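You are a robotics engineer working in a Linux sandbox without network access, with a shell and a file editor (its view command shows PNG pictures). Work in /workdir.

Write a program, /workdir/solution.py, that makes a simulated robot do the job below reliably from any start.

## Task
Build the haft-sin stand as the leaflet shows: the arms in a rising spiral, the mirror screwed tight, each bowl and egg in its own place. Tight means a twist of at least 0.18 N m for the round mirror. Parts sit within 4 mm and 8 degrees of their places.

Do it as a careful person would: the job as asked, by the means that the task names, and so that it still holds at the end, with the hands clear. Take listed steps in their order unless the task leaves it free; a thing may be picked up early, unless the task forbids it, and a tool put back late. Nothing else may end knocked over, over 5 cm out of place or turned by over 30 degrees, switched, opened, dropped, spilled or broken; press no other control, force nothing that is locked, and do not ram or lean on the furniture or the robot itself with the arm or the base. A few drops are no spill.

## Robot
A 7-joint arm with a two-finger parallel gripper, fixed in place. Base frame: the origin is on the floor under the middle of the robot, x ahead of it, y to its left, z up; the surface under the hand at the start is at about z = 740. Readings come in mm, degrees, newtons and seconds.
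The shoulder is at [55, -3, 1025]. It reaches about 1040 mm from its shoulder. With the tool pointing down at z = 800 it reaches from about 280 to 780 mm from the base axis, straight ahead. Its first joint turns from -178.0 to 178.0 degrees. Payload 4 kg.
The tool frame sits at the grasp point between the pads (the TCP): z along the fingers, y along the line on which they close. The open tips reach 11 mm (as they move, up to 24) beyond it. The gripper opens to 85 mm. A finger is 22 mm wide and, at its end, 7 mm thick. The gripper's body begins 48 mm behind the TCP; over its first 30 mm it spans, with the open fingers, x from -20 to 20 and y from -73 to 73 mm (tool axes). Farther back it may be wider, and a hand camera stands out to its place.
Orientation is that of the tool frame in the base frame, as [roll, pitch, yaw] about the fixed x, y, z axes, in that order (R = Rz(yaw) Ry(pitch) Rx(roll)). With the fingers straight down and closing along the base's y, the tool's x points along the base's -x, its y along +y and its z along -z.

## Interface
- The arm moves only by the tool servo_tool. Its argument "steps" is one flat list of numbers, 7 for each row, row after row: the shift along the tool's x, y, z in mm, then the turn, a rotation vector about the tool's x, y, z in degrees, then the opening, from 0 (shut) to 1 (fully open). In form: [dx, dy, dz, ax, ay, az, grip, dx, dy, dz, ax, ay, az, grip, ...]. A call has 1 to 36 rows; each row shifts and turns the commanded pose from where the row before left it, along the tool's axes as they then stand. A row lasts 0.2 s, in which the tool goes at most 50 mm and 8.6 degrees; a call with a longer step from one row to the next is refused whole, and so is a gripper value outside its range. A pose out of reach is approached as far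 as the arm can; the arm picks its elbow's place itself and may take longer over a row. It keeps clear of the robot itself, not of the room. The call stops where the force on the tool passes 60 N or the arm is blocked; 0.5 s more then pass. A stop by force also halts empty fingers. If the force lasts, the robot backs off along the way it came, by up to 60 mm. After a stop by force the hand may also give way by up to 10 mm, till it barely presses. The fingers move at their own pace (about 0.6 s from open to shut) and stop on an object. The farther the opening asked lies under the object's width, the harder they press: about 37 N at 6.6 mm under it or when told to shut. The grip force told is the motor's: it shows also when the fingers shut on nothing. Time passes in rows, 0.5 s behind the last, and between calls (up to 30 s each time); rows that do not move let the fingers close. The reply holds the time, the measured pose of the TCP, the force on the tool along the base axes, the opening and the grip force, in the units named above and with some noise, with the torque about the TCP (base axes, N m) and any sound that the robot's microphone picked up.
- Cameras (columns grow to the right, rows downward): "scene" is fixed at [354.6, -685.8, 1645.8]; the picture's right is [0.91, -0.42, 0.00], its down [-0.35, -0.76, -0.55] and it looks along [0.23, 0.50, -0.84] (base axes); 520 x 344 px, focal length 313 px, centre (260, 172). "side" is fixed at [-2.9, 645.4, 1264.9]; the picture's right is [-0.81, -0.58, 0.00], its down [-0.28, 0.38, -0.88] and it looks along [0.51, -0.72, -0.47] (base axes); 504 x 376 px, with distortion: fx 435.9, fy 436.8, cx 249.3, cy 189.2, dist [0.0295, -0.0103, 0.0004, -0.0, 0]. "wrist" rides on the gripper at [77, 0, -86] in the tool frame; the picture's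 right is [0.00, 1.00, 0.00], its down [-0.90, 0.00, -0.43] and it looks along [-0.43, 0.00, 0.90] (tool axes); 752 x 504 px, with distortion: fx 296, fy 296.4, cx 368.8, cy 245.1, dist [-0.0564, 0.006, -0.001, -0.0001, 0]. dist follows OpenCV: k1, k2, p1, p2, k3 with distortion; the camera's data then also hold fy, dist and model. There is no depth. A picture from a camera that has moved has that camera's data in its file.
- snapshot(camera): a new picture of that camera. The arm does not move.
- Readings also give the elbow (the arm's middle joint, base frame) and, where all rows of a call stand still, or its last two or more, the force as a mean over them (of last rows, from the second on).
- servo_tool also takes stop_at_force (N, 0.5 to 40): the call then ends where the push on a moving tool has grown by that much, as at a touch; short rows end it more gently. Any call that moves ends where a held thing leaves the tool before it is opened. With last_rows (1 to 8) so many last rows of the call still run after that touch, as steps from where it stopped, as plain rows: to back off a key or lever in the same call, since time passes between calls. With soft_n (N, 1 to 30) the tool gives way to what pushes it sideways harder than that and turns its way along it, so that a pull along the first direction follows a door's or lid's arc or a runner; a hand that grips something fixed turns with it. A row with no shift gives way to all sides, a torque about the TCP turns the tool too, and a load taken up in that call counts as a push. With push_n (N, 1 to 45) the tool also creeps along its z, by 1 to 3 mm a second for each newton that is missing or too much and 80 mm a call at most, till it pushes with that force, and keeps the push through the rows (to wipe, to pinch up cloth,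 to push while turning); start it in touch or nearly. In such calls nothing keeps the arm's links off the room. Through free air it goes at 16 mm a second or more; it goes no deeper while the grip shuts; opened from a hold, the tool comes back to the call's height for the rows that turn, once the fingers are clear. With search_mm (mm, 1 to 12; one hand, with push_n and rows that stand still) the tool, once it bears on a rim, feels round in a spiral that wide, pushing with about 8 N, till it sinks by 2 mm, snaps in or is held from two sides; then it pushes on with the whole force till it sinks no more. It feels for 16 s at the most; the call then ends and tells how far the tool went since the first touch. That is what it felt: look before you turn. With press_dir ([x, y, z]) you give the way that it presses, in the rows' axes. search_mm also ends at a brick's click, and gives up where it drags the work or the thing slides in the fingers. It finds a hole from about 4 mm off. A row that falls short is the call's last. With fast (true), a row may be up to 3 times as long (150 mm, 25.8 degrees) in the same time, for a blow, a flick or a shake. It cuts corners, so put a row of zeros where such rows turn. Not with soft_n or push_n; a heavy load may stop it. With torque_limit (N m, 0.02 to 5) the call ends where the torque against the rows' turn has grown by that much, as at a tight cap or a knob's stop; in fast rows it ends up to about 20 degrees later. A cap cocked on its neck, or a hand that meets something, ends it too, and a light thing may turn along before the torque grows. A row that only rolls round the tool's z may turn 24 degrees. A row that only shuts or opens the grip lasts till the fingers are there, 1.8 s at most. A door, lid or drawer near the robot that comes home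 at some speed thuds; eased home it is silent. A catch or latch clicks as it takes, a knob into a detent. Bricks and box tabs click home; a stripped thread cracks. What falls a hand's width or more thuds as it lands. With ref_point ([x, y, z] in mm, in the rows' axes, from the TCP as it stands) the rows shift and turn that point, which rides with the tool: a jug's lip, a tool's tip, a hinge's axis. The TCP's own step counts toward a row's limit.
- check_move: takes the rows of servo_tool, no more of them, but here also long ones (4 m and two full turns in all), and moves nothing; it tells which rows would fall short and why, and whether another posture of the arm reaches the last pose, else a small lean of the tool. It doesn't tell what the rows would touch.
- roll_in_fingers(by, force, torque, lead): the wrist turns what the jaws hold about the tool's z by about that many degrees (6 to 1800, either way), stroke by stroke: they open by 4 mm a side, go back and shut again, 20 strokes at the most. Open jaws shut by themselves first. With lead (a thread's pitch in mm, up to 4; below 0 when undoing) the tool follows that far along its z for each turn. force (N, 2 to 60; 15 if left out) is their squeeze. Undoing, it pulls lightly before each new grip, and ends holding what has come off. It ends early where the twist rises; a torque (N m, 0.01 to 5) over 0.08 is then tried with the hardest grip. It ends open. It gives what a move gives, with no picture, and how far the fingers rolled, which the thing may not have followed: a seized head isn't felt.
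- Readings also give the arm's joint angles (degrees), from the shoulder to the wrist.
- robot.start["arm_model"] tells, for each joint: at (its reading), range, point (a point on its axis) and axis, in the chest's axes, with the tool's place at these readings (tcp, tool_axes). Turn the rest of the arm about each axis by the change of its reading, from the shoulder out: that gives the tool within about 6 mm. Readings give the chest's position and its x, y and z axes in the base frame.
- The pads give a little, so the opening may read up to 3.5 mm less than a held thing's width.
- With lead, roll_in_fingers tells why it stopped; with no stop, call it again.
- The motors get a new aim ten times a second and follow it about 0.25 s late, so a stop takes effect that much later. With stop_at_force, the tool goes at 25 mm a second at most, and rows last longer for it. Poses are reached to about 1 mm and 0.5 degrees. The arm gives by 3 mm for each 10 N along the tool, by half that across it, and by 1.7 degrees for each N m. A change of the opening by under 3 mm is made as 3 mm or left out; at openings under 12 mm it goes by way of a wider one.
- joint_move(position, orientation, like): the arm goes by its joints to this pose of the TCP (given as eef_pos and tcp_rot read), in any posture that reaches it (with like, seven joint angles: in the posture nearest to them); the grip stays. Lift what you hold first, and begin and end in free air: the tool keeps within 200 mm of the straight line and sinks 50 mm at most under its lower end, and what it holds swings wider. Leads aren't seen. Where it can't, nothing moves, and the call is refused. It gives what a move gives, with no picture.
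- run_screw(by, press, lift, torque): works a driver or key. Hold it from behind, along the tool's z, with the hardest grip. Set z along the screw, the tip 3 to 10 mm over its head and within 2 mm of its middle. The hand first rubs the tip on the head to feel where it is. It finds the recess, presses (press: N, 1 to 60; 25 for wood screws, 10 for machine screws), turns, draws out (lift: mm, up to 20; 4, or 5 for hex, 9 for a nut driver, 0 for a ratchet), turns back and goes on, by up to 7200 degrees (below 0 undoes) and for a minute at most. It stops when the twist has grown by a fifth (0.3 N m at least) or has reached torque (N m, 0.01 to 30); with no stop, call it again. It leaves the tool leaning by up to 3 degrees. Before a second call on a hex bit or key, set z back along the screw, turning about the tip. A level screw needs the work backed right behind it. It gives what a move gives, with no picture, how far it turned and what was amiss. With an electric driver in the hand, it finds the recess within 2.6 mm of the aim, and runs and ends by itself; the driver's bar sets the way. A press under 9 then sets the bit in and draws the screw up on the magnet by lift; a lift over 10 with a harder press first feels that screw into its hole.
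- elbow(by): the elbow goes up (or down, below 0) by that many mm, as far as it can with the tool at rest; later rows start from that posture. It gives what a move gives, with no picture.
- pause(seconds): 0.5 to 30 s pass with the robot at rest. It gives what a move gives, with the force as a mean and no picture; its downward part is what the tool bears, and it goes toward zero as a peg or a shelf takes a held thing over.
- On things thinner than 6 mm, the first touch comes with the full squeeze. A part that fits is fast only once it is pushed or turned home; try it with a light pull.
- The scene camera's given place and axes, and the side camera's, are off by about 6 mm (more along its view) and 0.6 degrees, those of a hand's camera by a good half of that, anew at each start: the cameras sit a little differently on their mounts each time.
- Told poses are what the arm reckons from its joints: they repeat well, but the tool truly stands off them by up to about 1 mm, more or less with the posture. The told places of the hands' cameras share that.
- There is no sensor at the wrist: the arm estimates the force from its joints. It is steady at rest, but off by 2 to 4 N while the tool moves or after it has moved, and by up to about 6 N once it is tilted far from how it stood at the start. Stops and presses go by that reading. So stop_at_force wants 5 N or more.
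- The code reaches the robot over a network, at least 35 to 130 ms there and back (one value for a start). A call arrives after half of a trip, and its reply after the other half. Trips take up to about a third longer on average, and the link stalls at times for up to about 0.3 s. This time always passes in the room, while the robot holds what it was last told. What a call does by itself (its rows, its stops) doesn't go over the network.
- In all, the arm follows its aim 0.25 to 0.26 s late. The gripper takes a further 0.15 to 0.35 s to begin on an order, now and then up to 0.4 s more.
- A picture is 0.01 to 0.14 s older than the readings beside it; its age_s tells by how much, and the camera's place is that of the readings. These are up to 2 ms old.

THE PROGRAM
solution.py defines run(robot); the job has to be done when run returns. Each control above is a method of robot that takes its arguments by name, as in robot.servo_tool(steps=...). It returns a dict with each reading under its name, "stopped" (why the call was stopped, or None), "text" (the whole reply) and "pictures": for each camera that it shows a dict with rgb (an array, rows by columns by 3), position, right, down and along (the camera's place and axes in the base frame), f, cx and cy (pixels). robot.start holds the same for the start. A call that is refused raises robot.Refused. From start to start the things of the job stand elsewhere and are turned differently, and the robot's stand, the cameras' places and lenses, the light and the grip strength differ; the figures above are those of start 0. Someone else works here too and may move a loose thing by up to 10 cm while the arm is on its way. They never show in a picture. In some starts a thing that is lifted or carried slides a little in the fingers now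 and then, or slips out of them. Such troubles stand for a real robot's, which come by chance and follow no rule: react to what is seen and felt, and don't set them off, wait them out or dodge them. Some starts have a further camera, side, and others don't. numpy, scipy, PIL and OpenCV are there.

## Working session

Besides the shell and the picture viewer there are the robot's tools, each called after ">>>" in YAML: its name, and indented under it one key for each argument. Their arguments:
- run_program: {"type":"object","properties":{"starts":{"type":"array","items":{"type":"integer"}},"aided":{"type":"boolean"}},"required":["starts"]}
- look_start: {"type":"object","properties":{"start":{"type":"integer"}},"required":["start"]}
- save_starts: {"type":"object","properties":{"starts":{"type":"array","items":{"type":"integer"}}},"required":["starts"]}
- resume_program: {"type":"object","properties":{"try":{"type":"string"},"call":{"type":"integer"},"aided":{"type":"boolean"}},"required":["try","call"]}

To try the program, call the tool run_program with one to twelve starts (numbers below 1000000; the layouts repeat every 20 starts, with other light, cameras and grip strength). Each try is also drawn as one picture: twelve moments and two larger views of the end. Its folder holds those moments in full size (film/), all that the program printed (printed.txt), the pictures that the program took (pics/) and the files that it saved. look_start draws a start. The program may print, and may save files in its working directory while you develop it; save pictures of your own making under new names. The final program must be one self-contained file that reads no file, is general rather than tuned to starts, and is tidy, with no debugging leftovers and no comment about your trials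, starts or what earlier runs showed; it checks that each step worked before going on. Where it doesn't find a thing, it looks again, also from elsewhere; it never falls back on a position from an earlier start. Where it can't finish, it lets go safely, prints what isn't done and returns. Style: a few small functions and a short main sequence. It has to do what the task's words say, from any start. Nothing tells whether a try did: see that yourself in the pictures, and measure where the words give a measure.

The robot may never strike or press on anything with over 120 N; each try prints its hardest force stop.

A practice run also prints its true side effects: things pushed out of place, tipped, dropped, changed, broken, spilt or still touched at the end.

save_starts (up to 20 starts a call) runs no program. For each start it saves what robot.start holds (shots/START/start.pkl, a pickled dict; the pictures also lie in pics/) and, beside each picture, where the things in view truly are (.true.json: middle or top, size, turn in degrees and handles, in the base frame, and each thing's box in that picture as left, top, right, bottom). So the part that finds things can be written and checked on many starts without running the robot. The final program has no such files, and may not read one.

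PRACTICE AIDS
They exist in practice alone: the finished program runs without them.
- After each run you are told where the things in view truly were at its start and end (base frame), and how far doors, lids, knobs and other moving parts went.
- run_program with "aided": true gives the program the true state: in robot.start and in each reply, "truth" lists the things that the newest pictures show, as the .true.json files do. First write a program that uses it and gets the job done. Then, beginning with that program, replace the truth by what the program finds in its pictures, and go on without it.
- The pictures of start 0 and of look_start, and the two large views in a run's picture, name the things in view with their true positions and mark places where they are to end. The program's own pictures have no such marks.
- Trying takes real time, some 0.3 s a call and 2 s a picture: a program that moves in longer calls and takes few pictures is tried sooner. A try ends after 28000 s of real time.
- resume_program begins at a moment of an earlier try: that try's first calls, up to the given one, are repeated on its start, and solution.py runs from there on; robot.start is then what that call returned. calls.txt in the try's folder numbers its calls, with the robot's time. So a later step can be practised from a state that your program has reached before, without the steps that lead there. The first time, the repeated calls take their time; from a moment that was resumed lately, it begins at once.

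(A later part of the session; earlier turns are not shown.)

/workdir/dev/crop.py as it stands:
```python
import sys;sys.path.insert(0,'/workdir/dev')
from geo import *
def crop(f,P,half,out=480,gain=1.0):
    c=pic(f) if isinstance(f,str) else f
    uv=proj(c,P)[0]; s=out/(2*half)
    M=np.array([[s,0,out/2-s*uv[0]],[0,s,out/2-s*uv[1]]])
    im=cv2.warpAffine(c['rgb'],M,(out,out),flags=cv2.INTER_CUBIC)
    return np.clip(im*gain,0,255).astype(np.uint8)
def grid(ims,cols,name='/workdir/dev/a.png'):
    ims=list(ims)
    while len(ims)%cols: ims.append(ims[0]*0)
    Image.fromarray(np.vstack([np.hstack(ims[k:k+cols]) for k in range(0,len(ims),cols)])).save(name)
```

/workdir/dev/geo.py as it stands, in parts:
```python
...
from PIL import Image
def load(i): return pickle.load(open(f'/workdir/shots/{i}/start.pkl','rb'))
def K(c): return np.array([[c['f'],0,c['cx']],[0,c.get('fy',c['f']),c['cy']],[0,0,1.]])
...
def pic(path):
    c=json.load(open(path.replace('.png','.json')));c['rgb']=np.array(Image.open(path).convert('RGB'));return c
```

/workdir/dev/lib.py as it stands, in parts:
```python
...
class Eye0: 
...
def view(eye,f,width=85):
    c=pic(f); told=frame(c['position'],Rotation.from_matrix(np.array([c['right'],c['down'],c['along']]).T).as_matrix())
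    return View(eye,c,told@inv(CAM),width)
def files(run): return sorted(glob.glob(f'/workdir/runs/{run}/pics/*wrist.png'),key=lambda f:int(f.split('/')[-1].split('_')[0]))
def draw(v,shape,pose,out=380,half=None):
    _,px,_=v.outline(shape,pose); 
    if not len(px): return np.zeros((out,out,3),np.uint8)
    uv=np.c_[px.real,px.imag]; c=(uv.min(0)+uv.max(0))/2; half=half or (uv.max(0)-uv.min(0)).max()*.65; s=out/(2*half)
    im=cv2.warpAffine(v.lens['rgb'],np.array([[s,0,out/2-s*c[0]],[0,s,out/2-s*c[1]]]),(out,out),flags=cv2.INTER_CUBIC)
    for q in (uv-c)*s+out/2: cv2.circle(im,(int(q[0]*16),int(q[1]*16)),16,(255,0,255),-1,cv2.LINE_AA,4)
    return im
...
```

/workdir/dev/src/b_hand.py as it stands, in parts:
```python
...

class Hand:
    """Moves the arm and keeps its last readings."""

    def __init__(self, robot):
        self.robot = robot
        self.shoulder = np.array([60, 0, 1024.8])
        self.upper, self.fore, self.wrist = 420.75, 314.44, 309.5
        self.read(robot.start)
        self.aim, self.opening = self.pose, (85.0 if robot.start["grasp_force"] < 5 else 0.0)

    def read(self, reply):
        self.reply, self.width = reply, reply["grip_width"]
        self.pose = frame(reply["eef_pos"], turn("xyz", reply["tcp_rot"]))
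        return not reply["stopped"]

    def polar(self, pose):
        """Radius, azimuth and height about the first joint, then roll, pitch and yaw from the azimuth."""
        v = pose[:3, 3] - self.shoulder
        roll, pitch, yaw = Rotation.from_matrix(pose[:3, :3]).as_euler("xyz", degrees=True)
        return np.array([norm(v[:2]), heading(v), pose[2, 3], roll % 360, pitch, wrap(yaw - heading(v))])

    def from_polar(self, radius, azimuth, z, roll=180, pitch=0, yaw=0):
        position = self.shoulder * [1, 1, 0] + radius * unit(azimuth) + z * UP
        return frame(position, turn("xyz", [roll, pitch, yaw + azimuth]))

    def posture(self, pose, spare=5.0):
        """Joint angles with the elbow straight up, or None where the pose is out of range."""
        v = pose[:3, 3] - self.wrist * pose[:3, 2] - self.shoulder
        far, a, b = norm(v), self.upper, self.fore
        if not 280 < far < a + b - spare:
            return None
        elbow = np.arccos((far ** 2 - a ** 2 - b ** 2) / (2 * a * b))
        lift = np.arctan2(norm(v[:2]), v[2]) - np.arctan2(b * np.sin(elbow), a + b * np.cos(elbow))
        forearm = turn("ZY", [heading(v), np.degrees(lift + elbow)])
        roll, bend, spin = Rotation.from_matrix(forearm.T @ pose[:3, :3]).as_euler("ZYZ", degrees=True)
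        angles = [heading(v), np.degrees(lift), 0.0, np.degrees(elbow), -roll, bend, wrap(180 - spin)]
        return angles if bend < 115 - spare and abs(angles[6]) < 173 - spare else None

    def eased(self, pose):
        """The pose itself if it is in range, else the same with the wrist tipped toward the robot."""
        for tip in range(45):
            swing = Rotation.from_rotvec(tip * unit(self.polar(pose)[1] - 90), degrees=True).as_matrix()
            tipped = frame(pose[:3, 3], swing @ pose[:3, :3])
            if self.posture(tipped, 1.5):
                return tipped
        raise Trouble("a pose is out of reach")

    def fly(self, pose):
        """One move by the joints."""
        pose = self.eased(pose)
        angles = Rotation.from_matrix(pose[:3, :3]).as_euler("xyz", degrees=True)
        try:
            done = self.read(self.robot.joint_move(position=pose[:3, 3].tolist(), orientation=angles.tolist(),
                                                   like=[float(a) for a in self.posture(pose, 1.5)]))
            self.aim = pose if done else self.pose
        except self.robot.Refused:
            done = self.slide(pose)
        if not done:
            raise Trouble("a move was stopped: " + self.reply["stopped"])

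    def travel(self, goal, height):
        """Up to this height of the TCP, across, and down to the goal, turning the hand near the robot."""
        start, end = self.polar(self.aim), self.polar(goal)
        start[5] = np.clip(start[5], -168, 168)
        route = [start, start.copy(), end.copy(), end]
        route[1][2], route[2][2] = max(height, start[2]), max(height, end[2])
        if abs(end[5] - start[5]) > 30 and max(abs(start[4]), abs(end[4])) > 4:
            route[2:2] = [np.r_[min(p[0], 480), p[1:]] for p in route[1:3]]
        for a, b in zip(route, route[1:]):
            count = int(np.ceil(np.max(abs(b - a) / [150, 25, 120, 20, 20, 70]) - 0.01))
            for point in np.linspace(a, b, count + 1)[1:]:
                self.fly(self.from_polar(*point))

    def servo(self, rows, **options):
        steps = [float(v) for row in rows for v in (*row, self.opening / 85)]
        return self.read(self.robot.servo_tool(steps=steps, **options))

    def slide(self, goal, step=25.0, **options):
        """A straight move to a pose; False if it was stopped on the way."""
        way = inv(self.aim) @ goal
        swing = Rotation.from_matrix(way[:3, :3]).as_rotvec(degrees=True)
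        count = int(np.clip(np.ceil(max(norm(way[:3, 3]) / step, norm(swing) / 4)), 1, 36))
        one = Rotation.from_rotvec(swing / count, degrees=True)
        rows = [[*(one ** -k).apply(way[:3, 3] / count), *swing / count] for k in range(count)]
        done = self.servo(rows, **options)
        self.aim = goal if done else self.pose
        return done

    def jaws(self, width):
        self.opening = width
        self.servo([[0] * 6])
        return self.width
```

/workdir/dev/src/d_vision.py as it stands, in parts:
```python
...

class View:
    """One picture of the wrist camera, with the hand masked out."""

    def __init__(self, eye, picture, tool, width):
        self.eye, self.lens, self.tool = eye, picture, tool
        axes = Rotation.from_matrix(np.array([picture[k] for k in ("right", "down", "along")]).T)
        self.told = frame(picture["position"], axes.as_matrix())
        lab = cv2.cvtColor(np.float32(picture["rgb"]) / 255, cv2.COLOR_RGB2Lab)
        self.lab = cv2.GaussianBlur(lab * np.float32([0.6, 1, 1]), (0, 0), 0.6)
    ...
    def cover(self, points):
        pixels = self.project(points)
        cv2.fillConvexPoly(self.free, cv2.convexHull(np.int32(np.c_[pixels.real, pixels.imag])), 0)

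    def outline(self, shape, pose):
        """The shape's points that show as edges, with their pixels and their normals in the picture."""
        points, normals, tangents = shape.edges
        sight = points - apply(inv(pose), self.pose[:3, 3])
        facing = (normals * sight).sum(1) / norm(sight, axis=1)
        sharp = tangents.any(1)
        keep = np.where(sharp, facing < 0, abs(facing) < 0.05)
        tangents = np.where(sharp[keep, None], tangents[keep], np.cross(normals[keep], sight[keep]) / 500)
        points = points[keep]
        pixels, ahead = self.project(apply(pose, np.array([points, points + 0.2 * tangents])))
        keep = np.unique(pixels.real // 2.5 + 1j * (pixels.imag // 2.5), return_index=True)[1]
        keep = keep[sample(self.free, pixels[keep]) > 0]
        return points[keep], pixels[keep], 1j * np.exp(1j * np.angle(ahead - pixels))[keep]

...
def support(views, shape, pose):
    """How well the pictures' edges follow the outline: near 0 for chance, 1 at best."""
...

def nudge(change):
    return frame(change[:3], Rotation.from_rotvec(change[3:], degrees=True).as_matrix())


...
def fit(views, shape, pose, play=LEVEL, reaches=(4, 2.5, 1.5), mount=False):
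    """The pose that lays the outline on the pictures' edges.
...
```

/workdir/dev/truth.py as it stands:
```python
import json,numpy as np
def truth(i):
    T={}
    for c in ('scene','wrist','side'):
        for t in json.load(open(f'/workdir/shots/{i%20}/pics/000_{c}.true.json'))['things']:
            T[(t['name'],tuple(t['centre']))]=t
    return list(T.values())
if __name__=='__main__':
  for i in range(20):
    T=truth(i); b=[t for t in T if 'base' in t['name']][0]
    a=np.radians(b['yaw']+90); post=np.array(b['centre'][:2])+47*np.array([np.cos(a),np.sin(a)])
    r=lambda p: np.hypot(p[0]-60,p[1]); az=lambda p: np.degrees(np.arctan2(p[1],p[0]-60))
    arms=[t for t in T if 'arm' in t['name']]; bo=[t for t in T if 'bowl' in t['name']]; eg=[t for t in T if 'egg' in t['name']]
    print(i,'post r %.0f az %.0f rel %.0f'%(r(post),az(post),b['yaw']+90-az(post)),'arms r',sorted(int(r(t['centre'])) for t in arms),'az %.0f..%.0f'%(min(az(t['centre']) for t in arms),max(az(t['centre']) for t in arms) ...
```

View /workdir/dev/a.png

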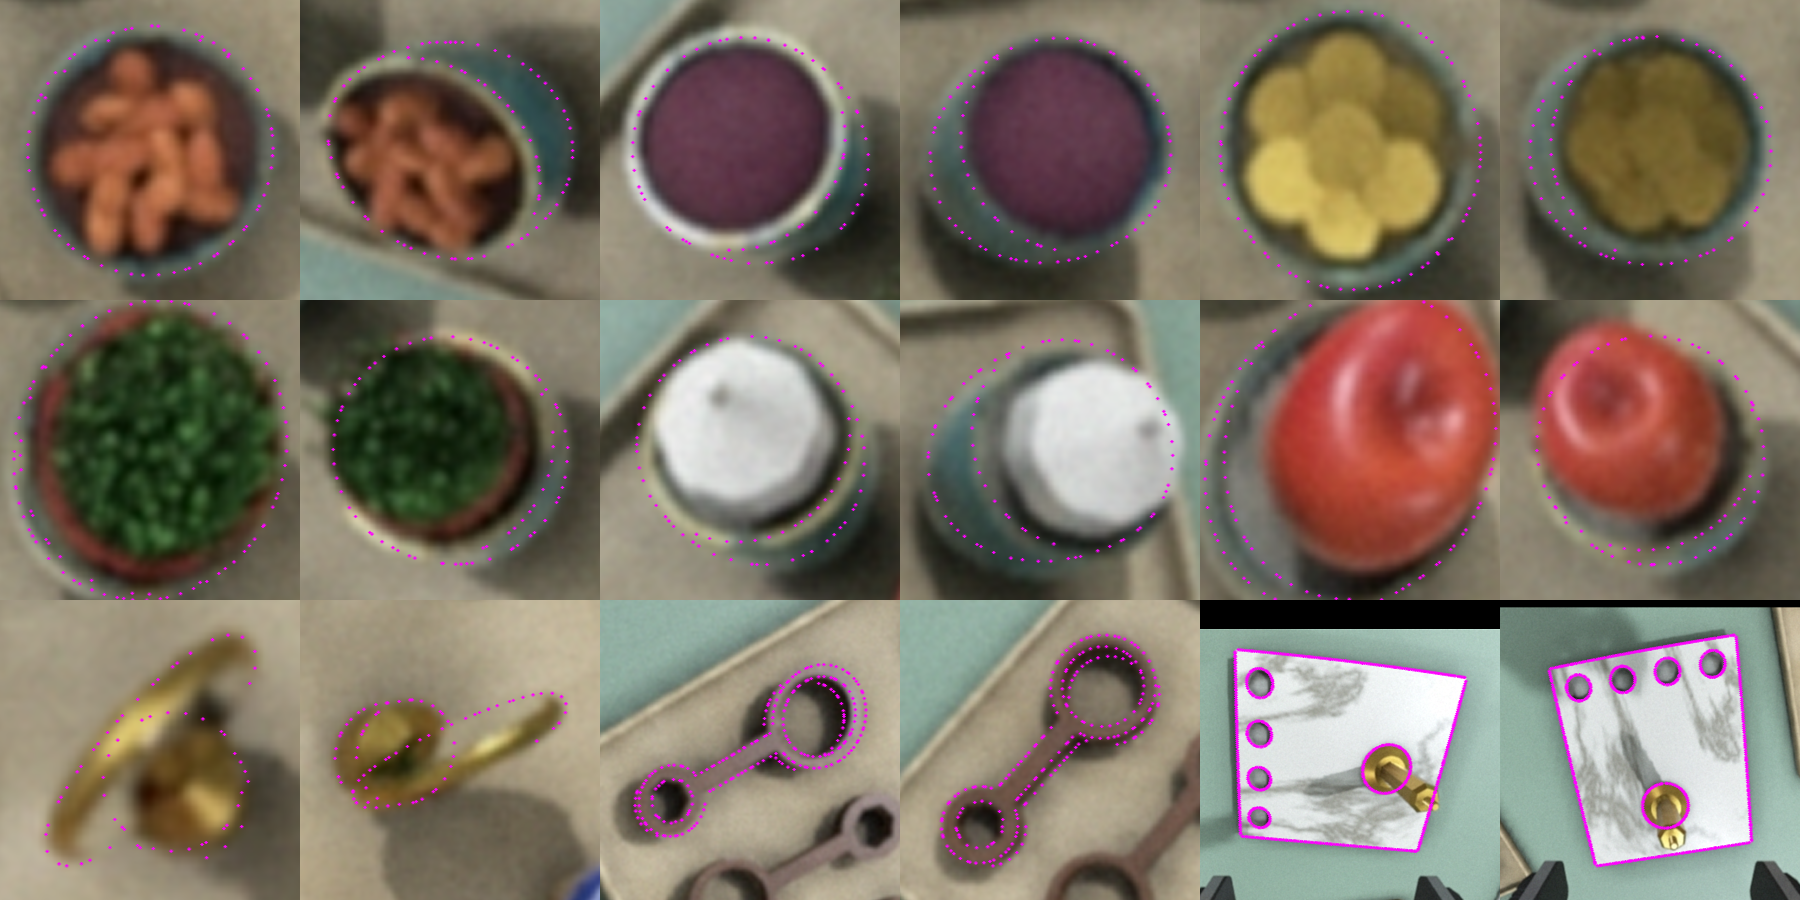

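```bash
cd /workdir/dev; tail -42 ../runs/018_start0/solution.py | cut -c1-220; python - <<'E'
from lib import *
F=files('018_start0'); print([f.split('/')[-1][:-10] for f in F])
F=[f for f in F if int(f.split('/')[-1][:-10])>700]
ims=[]
for f in F[:24]:
    im=pic(f)['rgb'][60:460,170:570].copy(); im=cv2.resize(im,(300,300),interpolation=cv2.INTER_AREA); cv2.putText(im,f.split('/')[-1][:-10],(5,20),0,.6,(255,255,0),2); ims.append(im)
grid(ims,6)
E
```

```text
def run(robot):
    h=Hand(robot); snap=lambda: robot.snapshot(camera='wrist')
    post=np.array([628.1,-98.3,0]); g=grasp(0,8,0,0,28); front=182.2
    at=lambda z,yaw: upright(*post[:2],z,yaw)@g
    h.fly(at(894,137)); h.slide(at(874,137),step=2,stop_at_force=6); log(h,'touch')
    free=[]; total=0; step=20; tight=False
    for k in range(14):
        done=0
        while done<179 and not tight:
            a=h.reply['tcp_rot'][2]; d=min(step,180-done)
            ok=h.servo([[0,0,0,0,0,d/3]]*3,push_n=4,torque_limit=.35); d=wrap(a-h.reply['tcp_rot'][2]); done+=d; total+=d
            t=h.reply['ft_torque'][2]
            if len(free)<12: free.append(twist(h,2)); continue
            base=np.mean(free)
            if not ok or t>base+.12 or step<20:
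                t=twist(h,8); print('total %.0f yaw %.1f base %.2f twist %.2f z %.1f'%(total,h.reply['tcp_rot'][2],base,t-base,h.pose[2,3]),ok)
                step=4 if t-base>.08 else 20; tight=t-base>.3
        h.aim=h.pose; z=h.pose[2,3]-g[2,3]; h.jaws(56); h.slide(lifted(h.aim,82)); snap()
        if tight: break
        h.fly(at(z+82,137)); h.slide(at(z,137)); h.jaws(0)
    print(free)
    # bowls and eggs
    slots=[upright(*post[:2],776+14*k,front+k*360/7) for k in range(7)]
    solids=[[*apply(s,np.array([x,0,0.]))[:2],r,s[2,3]+14] for s in slots for x,r in [(0,17),(82,23.5)]+[(x,5) for x in range(20,60,7)]]+[[*post[:2],27,953]]
    B=[(487,-386,57),(566,-292,33),(391,-308,41),(582,-464,60),(495,-472,61),(574,-378,40),(478.5,-300.5,36)]
    E=[(318,-298,-23),(336,-499,23),(330,-432,-69),(324,-365,69)]
    S=upright(*post[:2],752,front)
    jobs=[(upright(x,y,746),slots[k]@frame([82,0,7]),21,56,66,[(28,32),(22,t)]) for k,(x,y,t) in enumerate(B)]+[(upright(x,y,746),S@frame([137,e,0]),20,35,44,[(17.5,38),(12,54)]) for x,y,e in E]
    for n,(p,q,low,w,gap,sol) in enumerate(jobs):
        tray=np.array([[*j[0][:2,3],r,746+t] for j in jobs[n+1:] for r,t in j[5]]+[[0,0,1,0]])
        def best(p,S):
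            c=[(min(clearance(apply(p@grasp(0,low,y,0,w),hand_points(gap)),np.array(S)),10)-.003*abs(wrap(heading((p@grasp(0,low,y,0,w))[:,0])-90)),y) for y in range(0,360,10) if h.posture(lifted(p@grasp(0,low,y,0,w),25)
            print('clear',max(c)); return p@grasp(0,low,max(c)[1],0,w)
        a=best(p,tray); b=best(q,solids)
        h.travel(lifted(a,70),1010); h.jaws(gap); snap(); h.slide(a,stop_at_force=10); h.jaws(0); log(h,'grip %d'%n)
        h.slide(lifted(a,60)); snap(); h.travel(lifted(b,25),1010); snap()
        ok=h.slide(lifted(b,-4),step=2,stop_at_force=10); log(h,'down %.1f'%(h.pose[2,3]-b[2,3]))
        if h.pose[2,3]-b[2,3]>2.5:
            h.servo([[0]*6]*3,push_n=8,search_mm=5); log(h,'search %.1f'%(h.pose[2,3]-b[2,3])); h.aim=h.pose
        snap(); h.jaws(gap); log(h,'open'); h.slide(lifted(h.aim,60)); snap()
        solids+=[[*q[:2,3],r,q[2,3]+t] for r,t in sol]
    h.travel(h.from_polar(480,-10,1080),1010); snap()
['134', '169', '210', '226', '242', '295', '311', '345', '369', '727', '734', '738', '747', '751', '754', '763', '767', '773', '777', '780', '787', '791', '799', '802', '806', '813', '817', '823', '826', '829', '837', '841', '847', '850', '853', '860', '864', '871', '874', '877', '884', '888', '894', '898', '901', '908', '912', '919', '922', '925', '934', '939', '948', '951', '954', '964', '969', '977', '980', '983', '991', '995', '1002', '1006', '1009', '1014']
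```

View /workdir/dev/a.png

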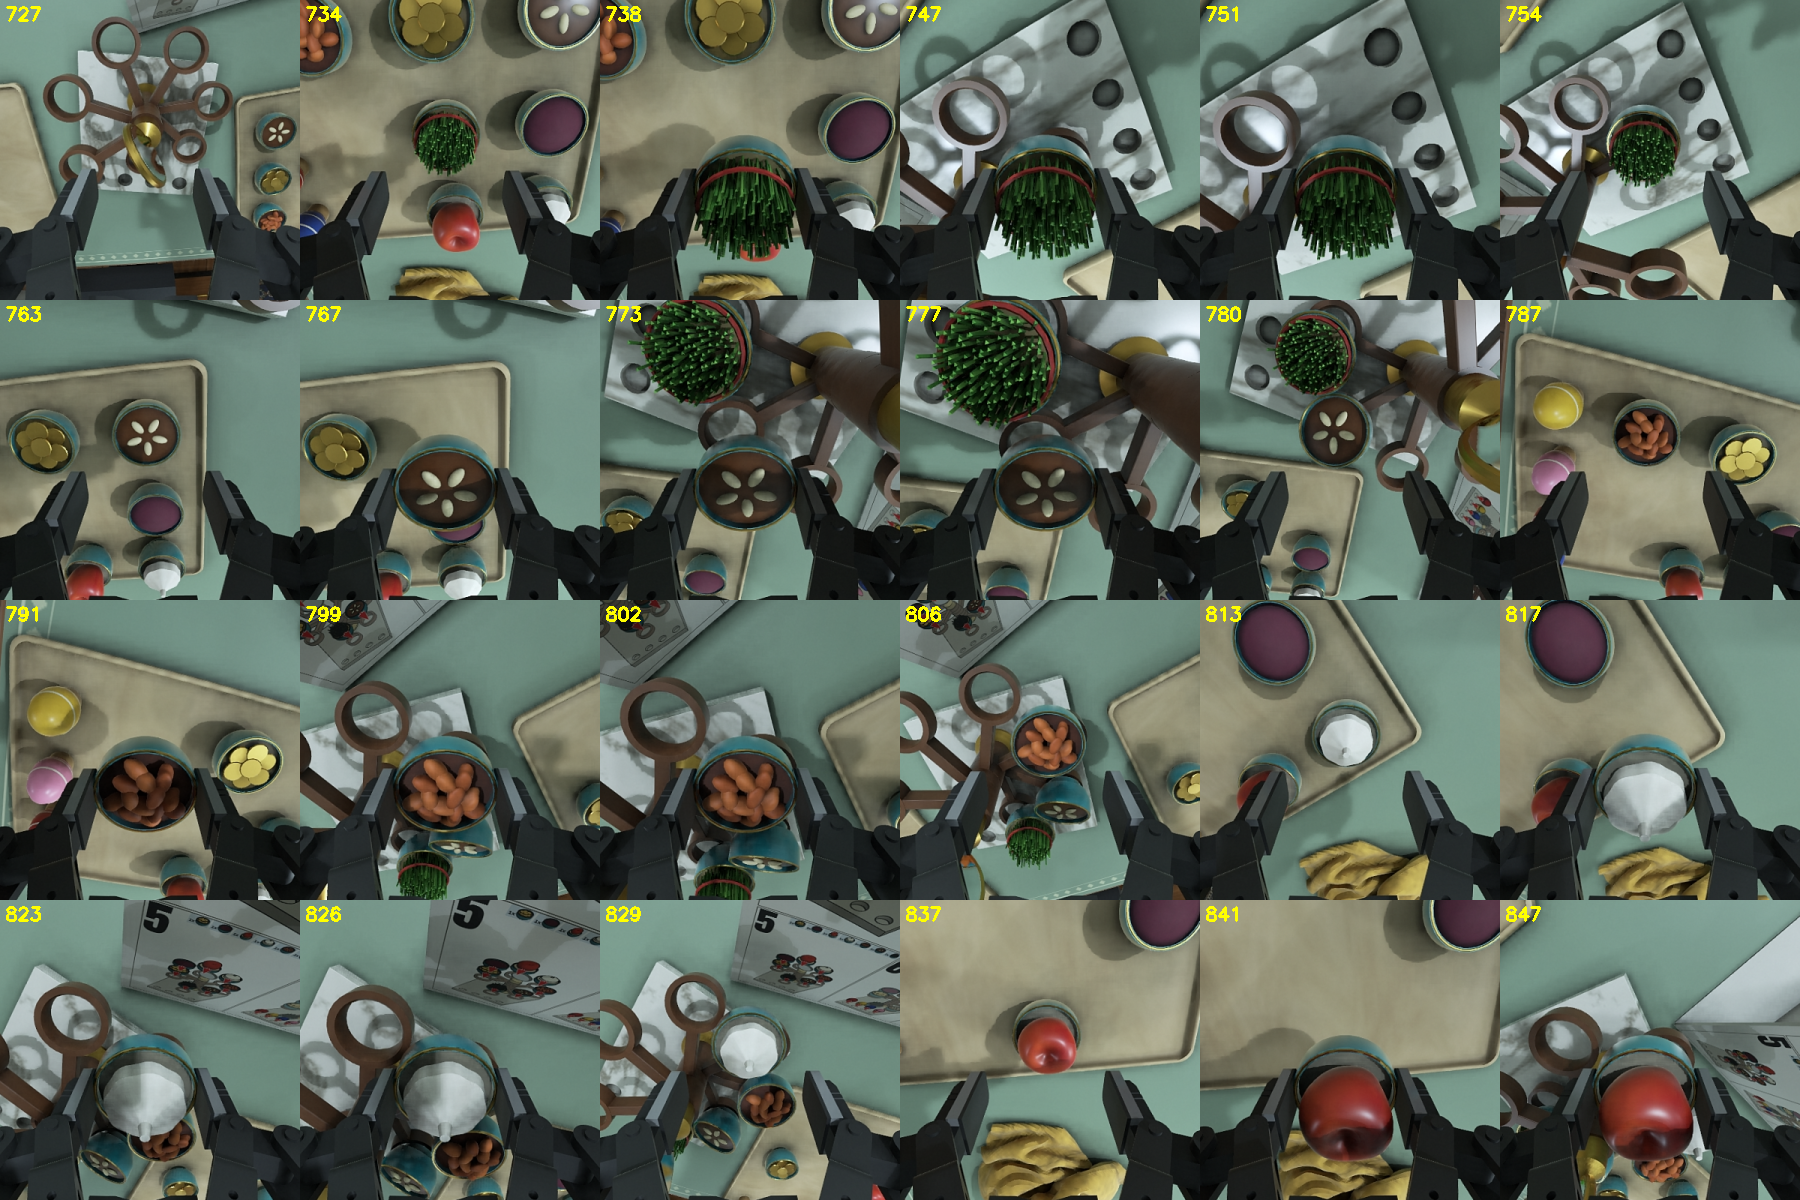

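```bash
cd /workdir/dev/src; cat > a_geometry.py <<'E'
"""Builds the haft-sin stand: seven arms in a spiral, the mirror, seven bowls and four eggs.

Everything is found with the wrist camera, by fitting the outlines of the parts to its pictures.
Lengths are in mm and angles in degrees. A pose is a 4 x 4 matrix; a part's origin is at its foot.
"""
from dataclasses import dataclass
from functools import lru_cache

import cv2
import numpy as np
from numpy.linalg import inv, norm
from scipy.optimize import least_squares, linear_sum_assignment
from scipy.spatial.transform import Rotation

# The leaflet: the bowls from the lowest arm up, and each egg's hole across the front of the base.
BOWLS = ["sprouts", "samanu", "senjed", "garlic", "apple", "sumac", "coins"]
EGG_HOLES = {"yellow egg": -23, "blue egg": 23, "red egg": -69, "pink egg": 69}
COLOURS = {"sprouts": (10, -15, 14), "samanu": (31, 1, 13), "senjed": (26, 23, 28), "garlic": (48, -2, 3),
           "apple": (25, 37, 26), "sumac": (18, 18, -2), "coins": (32, 0, 38), "yellow egg": (45, -5, 55),
           "blue egg": (21, 17, -46), "red egg": (22, 40, 23), "pink egg": (39, 26, -6)}  # 0.6 L, a, b

TABLE, TRAY, TRANSIT = 740.0, 746.0, 1010.0  # heights
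UP = np.array([0.0, 0.0, 1.0])


class Trouble(Exception):
    """A step did not work."""


# ---------------------------------------------------------------- geometry

def unit(deg):
    a = np.radians(deg)
    return np.stack([np.cos(a), np.sin(a), 0 * a], -1)


def wrap(deg):
    return (deg + 180) % 360 - 180


def heading(v):
    return np.degrees(np.arctan2(v[1], v[0]))


def turn(axes, deg):
    return Rotation.from_euler(axes, deg, degrees=True).as_matrix()


def frame(position, rotation=np.eye(3)):
    pose = np.eye(4)
    pose[:3, :3], pose[:3, 3] = rotation, position
    return pose


def upright(x, y, z, yaw=0.0):
    return frame([x, y, z], turn("z", yaw))


def lifted(pose, height):
    return frame(height * UP) @ pose


def nudge(change):
    """The pose for a shift and a rotation vector."""
    return frame(change[:3], Rotation.from_rotvec(change[3:], degrees=True).as_matrix())


def change_between(first, second):
    way = inv(first) @ second
    return np.r_[way[:3, 3], Rotation.from_matrix(way[:3, :3]).as_rotvec(degrees=True)]


def pointing(yaw, lean=0.0):
    """The tool down, with its camera toward yaw and its fingertips swung that way by lean."""
    return turn("xyz", [180, -lean, yaw])


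def apply(pose, points):
    return points @ pose[:3, :3].T + pose[:3, 3]


def clearance(points, solids):
    """Least distance, up to 15, from points to cylinders (x, y, radius, bottom, top) or the room under them."""
    points = points[points[:, 2] < solids[:, 4].max(initial=0) + 15]
    side = np.hypot(points[:, :1] - solids[:, 0], points[:, 1:2] - solids[:, 1]) - solids[:, 2]
    over = points[:, 2:] - solids[:, 4]
    outside = np.hypot(np.maximum(side, 0), np.maximum(over, 0))
    return (outside + np.minimum(np.maximum(side, over), 0)).min(initial=15)
E
python - <<'E'
s=open('b_hand.py').read()
s=s[:s.index('class Hand:')]+'''class Hand:
    """Moves the arm and keeps its last readings."""

    def __init__(self, robot):
        self.robot, self.opening = robot, 85.0
        model = robot.start["arm_model"]
        joints, tcp = np.array(model["point"]), np.array(model["tcp"])
        shoulder = np.r_[joints[0, :2], joints[1, 2]]
        wrist = tcp + np.dot(joints[5] - tcp, model["axis"][6]) * np.array(model["axis"][6])
        self.upper, self.fore, self.wrist = norm(joints[3] - shoulder), norm(wrist - joints[3]), norm(tcp - wrist)
        self.shoulder = shoulder + robot.start["chest position"]
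        self.read(robot.start)

    def read(self, reply):
        self.reply, self.width = reply, reply["grip_width"]
        self.pose = frame(reply["eef_pos"], turn("xyz", reply["tcp_rot"]))
        return not reply["stopped"]

    def polar(self, pose):
        """Radius, azimuth and height about the first joint, then roll, pitch and yaw from the azimuth."""
        v = pose[:3, 3] - self.shoulder
        roll, pitch, yaw = Rotation.from_matrix(pose[:3, :3]).as_euler("xyz", degrees=True)
        return np.array([norm(v[:2]), heading(v), pose[2, 3], roll % 360, pitch, wrap(yaw - heading(v))])

    def from_polar(self, radius, azimuth, z, roll=180, pitch=0, yaw=0):
        position = self.shoulder * [1, 1, 0] + radius * unit(azimuth) + z * UP
        return frame(position, turn("xyz", [roll, pitch, yaw + azimuth]))

    def posture(self, pose, spare=5.0):
        """Joint angles with the elbow straight up, or None where the pose is out of range."""
        v = pose[:3, 3] - self.wrist * pose[:3, 2] - self.shoulder
        far, a, b = norm(v), self.upper, self.fore
        if not 260 < far < a + b - spare:
            return None
        elbow = np.arccos((far ** 2 - a ** 2 - b ** 2) / (2 * a * b))
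        lift = np.arctan2(norm(v[:2]), v[2]) - np.arctan2(b * np.sin(elbow), a + b * np.cos(elbow))
        forearm = turn("ZY", [heading(v), np.degrees(lift + elbow)])
        roll, bend, spin = Rotation.from_matrix(forearm.T @ pose[:3, :3]).as_euler("ZYZ", degrees=True)
        angles = [heading(v), np.degrees(lift), 0.0, np.degrees(elbow), -roll, bend, wrap(180 - spin)]
        return [float(a) for a in angles] if bend < 115 - spare and abs(angles[6]) < 173 - spare else None

    def eased(self, pose):
        """The pose, with the wrist tipped toward the robot as far as it takes to reach it."""
        v = pose[:3, 3] - self.shoulder
        tips = Rotation.from_rotvec(np.outer(np.arange(0, 50, 0.5), unit(heading(v) - 90)), degrees=True)
        far = norm(v - self.wrist * tips.apply(pose[:3, 2].copy()), axis=1)
        if far.min() > self.upper + self.fore - 2.5:
            raise Trouble("a pose is out of reach")
        return frame(pose[:3, 3], tips[np.argmax(far < self.upper + self.fore - 2.5)].as_matrix() @ pose[:3, :3])

    def servo(self, rows, **options):
        steps = [float(v) for row in rows for v in (*row, self.opening / 85)]
        return self.read(self.robot.servo_tool(steps=steps, **options))

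    def slide(self, goal, step=25.0, **options):
        """A straight move to a pose; False if it was stopped on the way."""
        back = self.pose[:3, 3] - goal[:3, 3]
        swing = change_between(self.eased(frame(back) @ goal), self.pose)
        count = int(np.clip(np.ceil(max(norm(back) / step, norm(swing) / 4)), 1, 36))
        poses = [self.eased(frame(t * back) @ goal) @ nudge(t * swing) for t in np.linspace(1, 0, count + 1)]
        return self.servo([change_between(a, b) for a, b in zip(poses, poses[1:])], **options)

    def expect(self, done):
        if not done:
            raise Trouble(f"a move was stopped ({self.reply['stopped']})")

    def fly(self, pose):
        """One move by the joints, which keeps the elbow up."""
        pose = self.eased(pose)
        angles = Rotation.from_matrix(pose[:3, :3]).as_euler("xyz", degrees=True).tolist()
        like = self.posture(pose, 1.5)
        try:
            done = self.read(self.robot.joint_move(position=pose[:3, 3].tolist(), orientation=angles, like=like)
                             ) if like else self.slide(pose)
        except self.robot.Refused:
            done = self.slide(pose)
        self.expect(done)

    def travel(self, goal, height=TRANSIT):
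        """Straight up to this height of the TCP, across, and gently down to the goal."""
        if self.pose[2, 3] < height - 5:
            self.expect(self.slide(lifted(self.pose, height - self.pose[2, 3])))
        route = [self.polar(self.pose), self.polar(lifted(goal, max(0, height - goal[2, 3])))]
        if abs(route[1][5] - route[0][5]) > 45:
            route[1:1] = [np.r_[min(p[0], 480), p[1:]] for p in route]
        for a, b in zip(route, route[1:]):
            count = int(np.ceil(np.max(abs(b - a) / [150, 25, 120, 20, 25, 70]) - 0.01))
            for point in np.linspace(a, b, count + 1)[1:]:
                self.fly(self.from_polar(*point))
        if goal[2, 3] < height:
            self.expect(self.slide(goal, stop_at_force=14))

    def jaws(self, width):
        self.opening = width
        self.servo([[0] * 6])

    def rest(self):
        self.read(self.robot.pause(seconds=0.5))
        return self.reply

    def twist(self, samples):
        """The mean torque about the vertical, at rest."""
        return np.mean([self.rest()["ft_torque"][2] for _ in range(samples)])
'''
open('b_hand.py','w').write(s)
s=open('d_vision.py').read()
a=s.index('def nudge'); b=s.index('LEVEL =')
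s=s[:a]+s[b:]
s=s.replace('''class View:''','''class Eye:
    """The wrist camera; mount is how it stands off its told pose."""

    def __init__(self, hand):
        self.hand, self.mount = hand, np.eye(4)

    def look(self):
        self.hand.rest()
        picture = self.hand.robot.snapshot(camera="wrist")["pictures"]["wrist"]
        return View(self, picture, self.hand.pose, self.hand.width)


class View:''')
s=s.replace('''    def outline(self''','''    def cover_parts(self, parts):
        ring = unit(np.arange(0, 360, 20))
        for part in parts:
            for x, y, radius, *heights in part.shape.solids:
                self.cover(apply(part.pose, np.vstack([[x, y, z] + (radius + 2) * ring for z in heights])))

    def outline(self''')
open('d_vision.py','w').write(s)
E
cat > c_parts.py <<'E'


# ---------------------------------------------------------------- the parts

@dataclass(eq=False)
class Shape:
    edges: np.ndarray  # points, normals and, along creases, tangents
    solids: list       # upright cylinders that enclose it: x, y, radius, bottom, top
    circles: list      # level circles by which it is spotted: x, y, z, radius
    turns: range       # the headings at which it looks different
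    pinch: tuple = ()  # x and z where the pads touch it, and how far the fingertips go beyond that
    width: float = 0   # its width there
    gap: float = 0     # the opening with which the fingers come and go
    floor: float = TRAY


@dataclass(eq=False)
class Part:
    name: str
    shape: Shape
    pose: np.ndarray
    placed: bool = False

    def solids(self):
        local = np.array(self.shape.solids, float)
        foot = apply(self.pose, local[:, [0, 1, 3]])
        return np.c_[foot[:, :2], local[:, 2], foot[:, 2], foot[:, 2] + local[:, 4] - local[:, 3]]


def crease(points, normals=UP):
    """A sharp edge along the points, seen where a face with these normals would be."""
    return np.stack([points, normals + 0 * points, np.gradient(points, axis=0)])


def line(start, end, normal=UP):
    return crease(np.linspace(start, end, int(norm(np.subtract(end, start))) + 1), np.array(normal))


def circle(x, y, z, radius, outward=0, upward=1, gap=None):
    """A level round edge, with a gap for a bar toward that heading."""
    out = unit(np.linspace(0, 360, int(7 * radius)))
    edge = crease([x, y, z] + radius * out, outward * out + upward * UP)
    return edge if gap is None else edge[:, out @ unit(gap) < np.cos(6.5 / radius)]


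def polygon(corners):
    return [line(a, b)[:, 2:-2] for a, b in zip(corners, np.roll(corners, -1, 0))]


def lathe(radii, heights):
    """A smooth surface of revolution."""
    length = np.r_[0, np.cumsum(np.hypot(np.diff(radii), np.diff(heights)))]
    r, z = (np.interp(np.arange(0, length[-1], 0.8), length, v)[:, None, None] for v in (radii, heights))
    out = unit(np.arange(0, 360, 3))
    normals = (np.gradient(z, axis=0) * out - np.gradient(r, axis=0) * UP).reshape(-1, 3)
    points = (r * out + z * UP).reshape(-1, 3)
    return np.stack([points, normals / norm(normals, axis=1, keepdims=True), 0 * points])


def base_shape():
    """The marble slab, with its post at the origin and the holes toward x."""
    circles = [(0, 0, 22, 26)] + [(137, y, 22, 12.5) for y in EGG_HOLES.values()]
    edges = polygon([(-60, -95, 22), (160, -95, 22), (160, 95, 22), (-60, 95, 22)]) + [circle(*c) for c in circles]
    solids = [(0, 0, 24, 22, 36), (0, 0, 11, 36, 133), (0, 0, 3, 133, 147)]
    return Shape(np.hstack(edges), solids, circles[::4], range(0, 360, 3), floor=TABLE)


def arm_shape():
    """A ring arm, with its seven-sided hub at the origin and its ring toward x."""
    edges = polygon(11.3 * unit((np.arange(7) + 0.5) * 360 / 7) + 14 * UP)
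    edges += [circle(82, 0, 14, 18.2), circle(82, 0, 0, 18.2, -1, 0)]
    for z, top in (14, 1), (0, 0):
        edges += [circle(0, 0, z, 17, 1 - top, top, gap=0), circle(82, 0, z, 23.5, 1 - top, top, gap=180)]
        edges += [line((19, y, z), (57, y, z), UP if top else (0, y, 0)) for y in (-5, 5)]
    solids = [(0, 0, 17, 0, 14), (82, 0, 23.5, 0, 14)] + [(x, 0, 5.5, 0, 14) for x in range(20, 60, 6)]
    return Shape(np.hstack(edges), solids, [(82, 0, 14, 21)], range(0, 360, 3), (43, 9, 7.5), 10, 28)


def mirror_shape():
    """The socket, and over it the disc, which faces along y."""
    t = np.radians(np.arange(-90, 91, 10))
    rim = lathe(24 + 3 * np.cos(t), 3 * np.sin(t))[..., [0, 2, 1]]
    rim[0] += 52 * UP
    edges = [rim[:, rim[0, :, 2] > 38], lathe([14, 14], [0, 18]), circle(0, 0, 18, 14), circle(0, 0, 0, 14, 1, 0)]
    solids = [(0, 0, 14, 0, 28)] + [(x, 0, 5, 28, 52 + np.sqrt(28 ** 2 - x ** 2)) for x in range(-24, 25, 6)]
    return Shape(np.hstack(edges), solids, [(0, 0, 18, 14)], range(0, 180, 5), (0, 13, 5), 28, 48)


def bowl_shape():
    edges = [lathe([20.5, 23.2, 25.6, 27.3, 28, 27.9, 27.6], [7, 10, 14, 19, 24, 29, 32]),
             circle(0, 0, 32, 27.4, 1, 0.4)]
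    solids = [(0, 0, 28, 0, 34), (0, 0, 22, 34, 54), (0, 0, 16, 54, 61)]
    return Shape(np.hstack(edges), solids, [(0, 0, 32, 27.4)], range(1), (0, 27, 6), 56, 66)


def egg_shape():
    t = np.radians(np.arange(45, 181, 5))
    edges = lathe(17.3 * np.sin(t) * (1 + 0.1 * np.cos(t)), 31.5 - 23.5 * np.cos(t))
    return Shape(edges, [(0, 0, 17.5, 0, 45), (0, 0, 12, 45, 55)], [(0, 0, 30, 17.5)], range(1), (0, 29, 9), 35, 44)


BASE, ARM, MIRROR, BOWL, EGG = base_shape(), arm_shape(), mirror_shape(), bowl_shape(), egg_shape()
E
cd ..; cat > v4.py <<'E'
from lib import *
import pickle
for i in (0,3,6):
    class R: start=pickle.load(open(f'/workdir/shots/{i}/start.pkl','rb'))
    h=Hand(R); print(h.shoulder,h.upper,h.fore,h.wrist)
eye=Eye0([1.98,-.87,.9,-.08,.13,.24])
P=lambda k,w: view(eye,f'/workdir/runs/018_start0/pics/{k}_wrist.png',w)
B=[(487,-386),(566,-292),(391,-308),(582,-464),(495,-472),(574,-378),(478.5,-300.5),(318,-306),(336,-495),(330,-432),(324,-369)]
K=[(734,738,747),(763,767,773),(787,791,799),(813,817,823),(837,841,847),(860,864,871),(884,888,894),(908,912,919),(934,939,948),(964,969,977),(991,995,1002)]
ims=[]
for n,(b,k) in enumerate(zip(B,K)):
    sh=BOWL if n<7 else EGG
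    v=P(k[0],sh.gap); p0=upright(*b,746,heading(v.tool[:,0])); p=fit([v],sh,p0,reaches=(8,4,2.5,1.5),play=(10,10,0,0,0,0)); s=support([v],sh,p)
    held=inv(lifted(v.tool,-70))@p; held[1,3]=0; out=[]
    ims.append(draw(v,sh,p,230))
    for kk in k[1:]:
        u=P(kk,sh.width); q0=u.tool@held; q=fit([u],sh,q0,play=(5,1,3,0,4,0),reaches=(8,4,2.5,1.5)); q1=fit([u],sh,q0,play=(5,1,0,0,0,0),reaches=(8,4,2.5,1.5))
        out+=[change_between(q0,q)[[0,1,2,4]],round(support([u],sh,q),2),change_between(q0,q1)[:1],round(support([u],sh,q1),2)]
    ims.append(draw(u,sh,q1,230))
    print(change_between(p0,p)[:2],round(s,2),*out)
grid(ims,8)
E
python v4.py
```

```text
[  60.     0.  1024.8] 420.7867512172882 314.46570224852394 309.5001001175046
[  59.9    0.1 1024.9] 420.8302389325178 314.4971576116712 309.504013248598
[  59.9   -0.1 1024.9] 420.93925927620484 314.4510926020018 309.5004252300909
[ 0.45 -0.27] 0.74 [-0.05 -0.09 -1.98 -2.83] 0.74 [-1.23] 0.72 [ 1.32 -0.23  1.79 -1.91] 0.79 [-0.94] 0.73
[-0.7   1.08] 0.71 [ 2.11 -0.21 -0.21 -2.67] 0.77 [0.21] 0.73 [ 3.12 -0.08 -0.54 -4.11] 0.64 [0.2] 0.6
[-1.78  1.76] 0.62 [ 2.56 -0.1   0.99 -2.65] 0.76 [-0.01] 0.71 [ 2.01 -0.17  0.07 -2.46] 0.8 [0.1] 0.74
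[ 0.95 -0.5 ] 0.75 [ 1.04 -0.27  0.36 -2.08] 0.77 [-0.71] 0.76 [ 1.37 -0.08 -0.85 -3.16] 0.76 [-0.6] 0.7
[-0.43  0.01] 0.7 [ 1.39 -0.07 -0.22 -2.62] 0.74 [-0.5] 0.72 [ 2.28 -0.24  0.76 -3.09] 0.79 [-0.46] 0.7
[-2.84 -0.83] 0.73 [-4.81 -0.28 20.51 22.29] 0.84 [1.04] 0.63 [ 3.37 -0.05 -8.73 -8.6 ] 0.72 [1.95] 0.61
[ 0.14 -0.26] 0.68 [ 0.24 -0.21 -1.4  -2.55] 0.77 [-1.02] 0.74 [ 1.35 -0.21 -0.7  -3.4 ] 0.8 [-0.95] 0.64
[-0.76 -0.77] 0.81 [ 2.97 -0.12 -1.28 -6.98] 0.67 [0.74] 0.66 [-2.   -0.25 -1.19  0.48] 0.68 [-0.21] 0.66
[-0.81 -0.74] 0.85 [-1.04 -0.23  0.89  2.66] 0.8 [-0.08] 0.81 [-1.22 -0.19  0.83  2.53] 0.75 [-0.38] 0.76
[-0.65 -0.83] 0.81 [-1.39 -0.18 -2.16 -1.55] 0.76 [-0.04] 0.74 [-1.11 -0.26 -1.29 -0.98] 0.65 [-0.3] 0.62
[-0.47 -0.89] 0.83 [ 2.26 -0.07 -1.78 -6.48] 0.77 [0.39] 0.73 [ 1.88 -0.05 -1.69 -5.68] 0.74 [0.08] 0.69
```

View /workdir/dev/a.png

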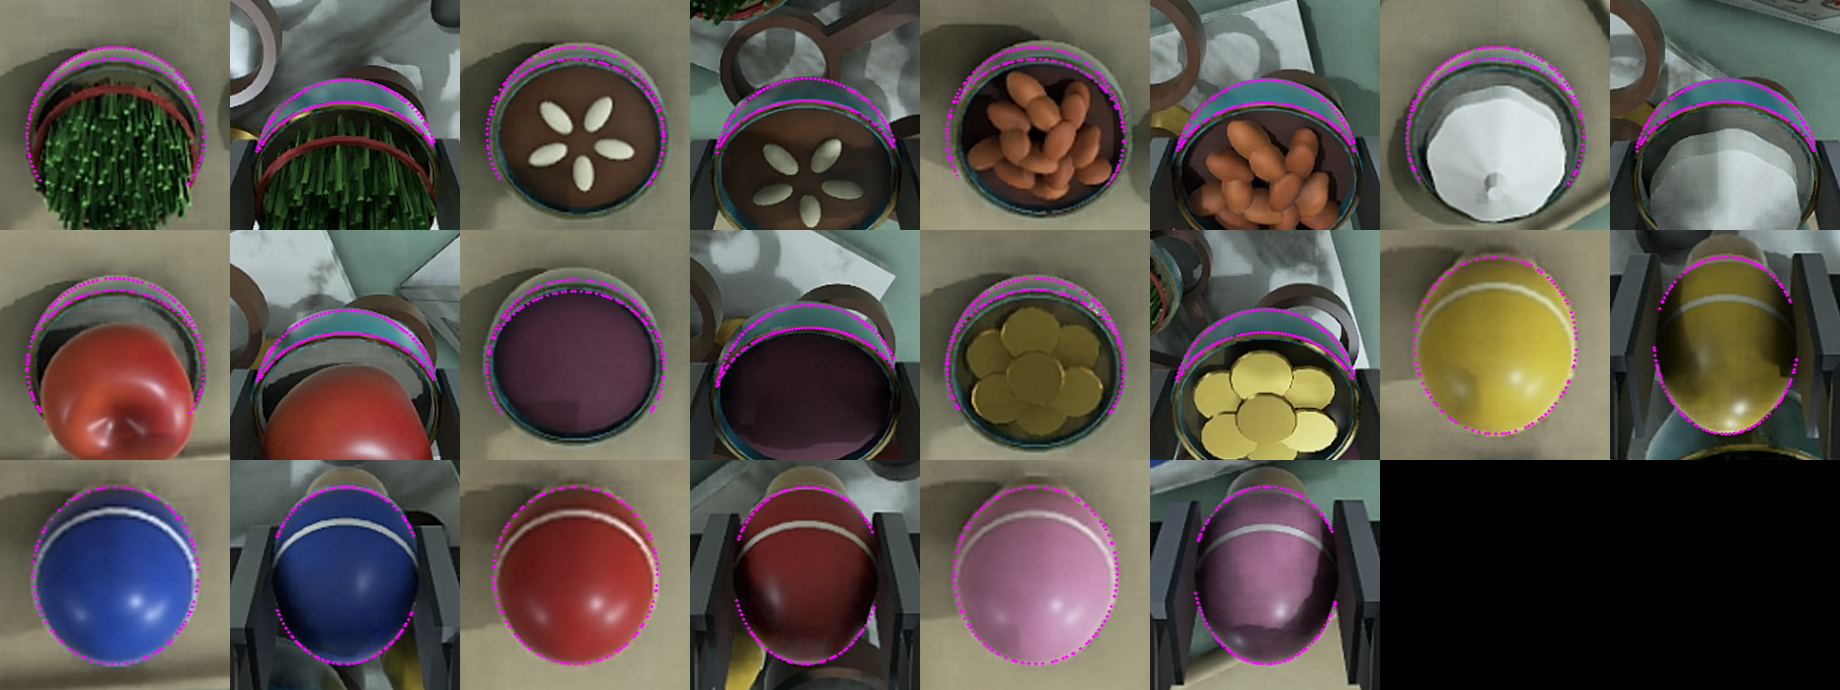

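```bash
cd /workdir/dev; cat > v5.py <<'E'
from lib import *
ims=[]
for k,c,h in ((767,(369,305),80),(864,(369,305),80),(847,(369,305),80),(860,(369,243),52),(763,(369,243),52),(939,(369,290),62),(969,(369,290),62),(919,(369,290),62)):
    im=pic(f'/workdir/runs/018_start0/pics/{k}_wrist.png')['rgb']; s=230/h
    im=cv2.warpAffine(im,np.array([[s,0,230-s*c[0]],[0,s,230-s*c[1]]]),(460,460),flags=cv2.INTER_CUBIC)
    ims.append((255*(im/255)**.7).astype(np.uint8))
grid(ims,4)
E
python v5.py
```

```text
(no output)
```

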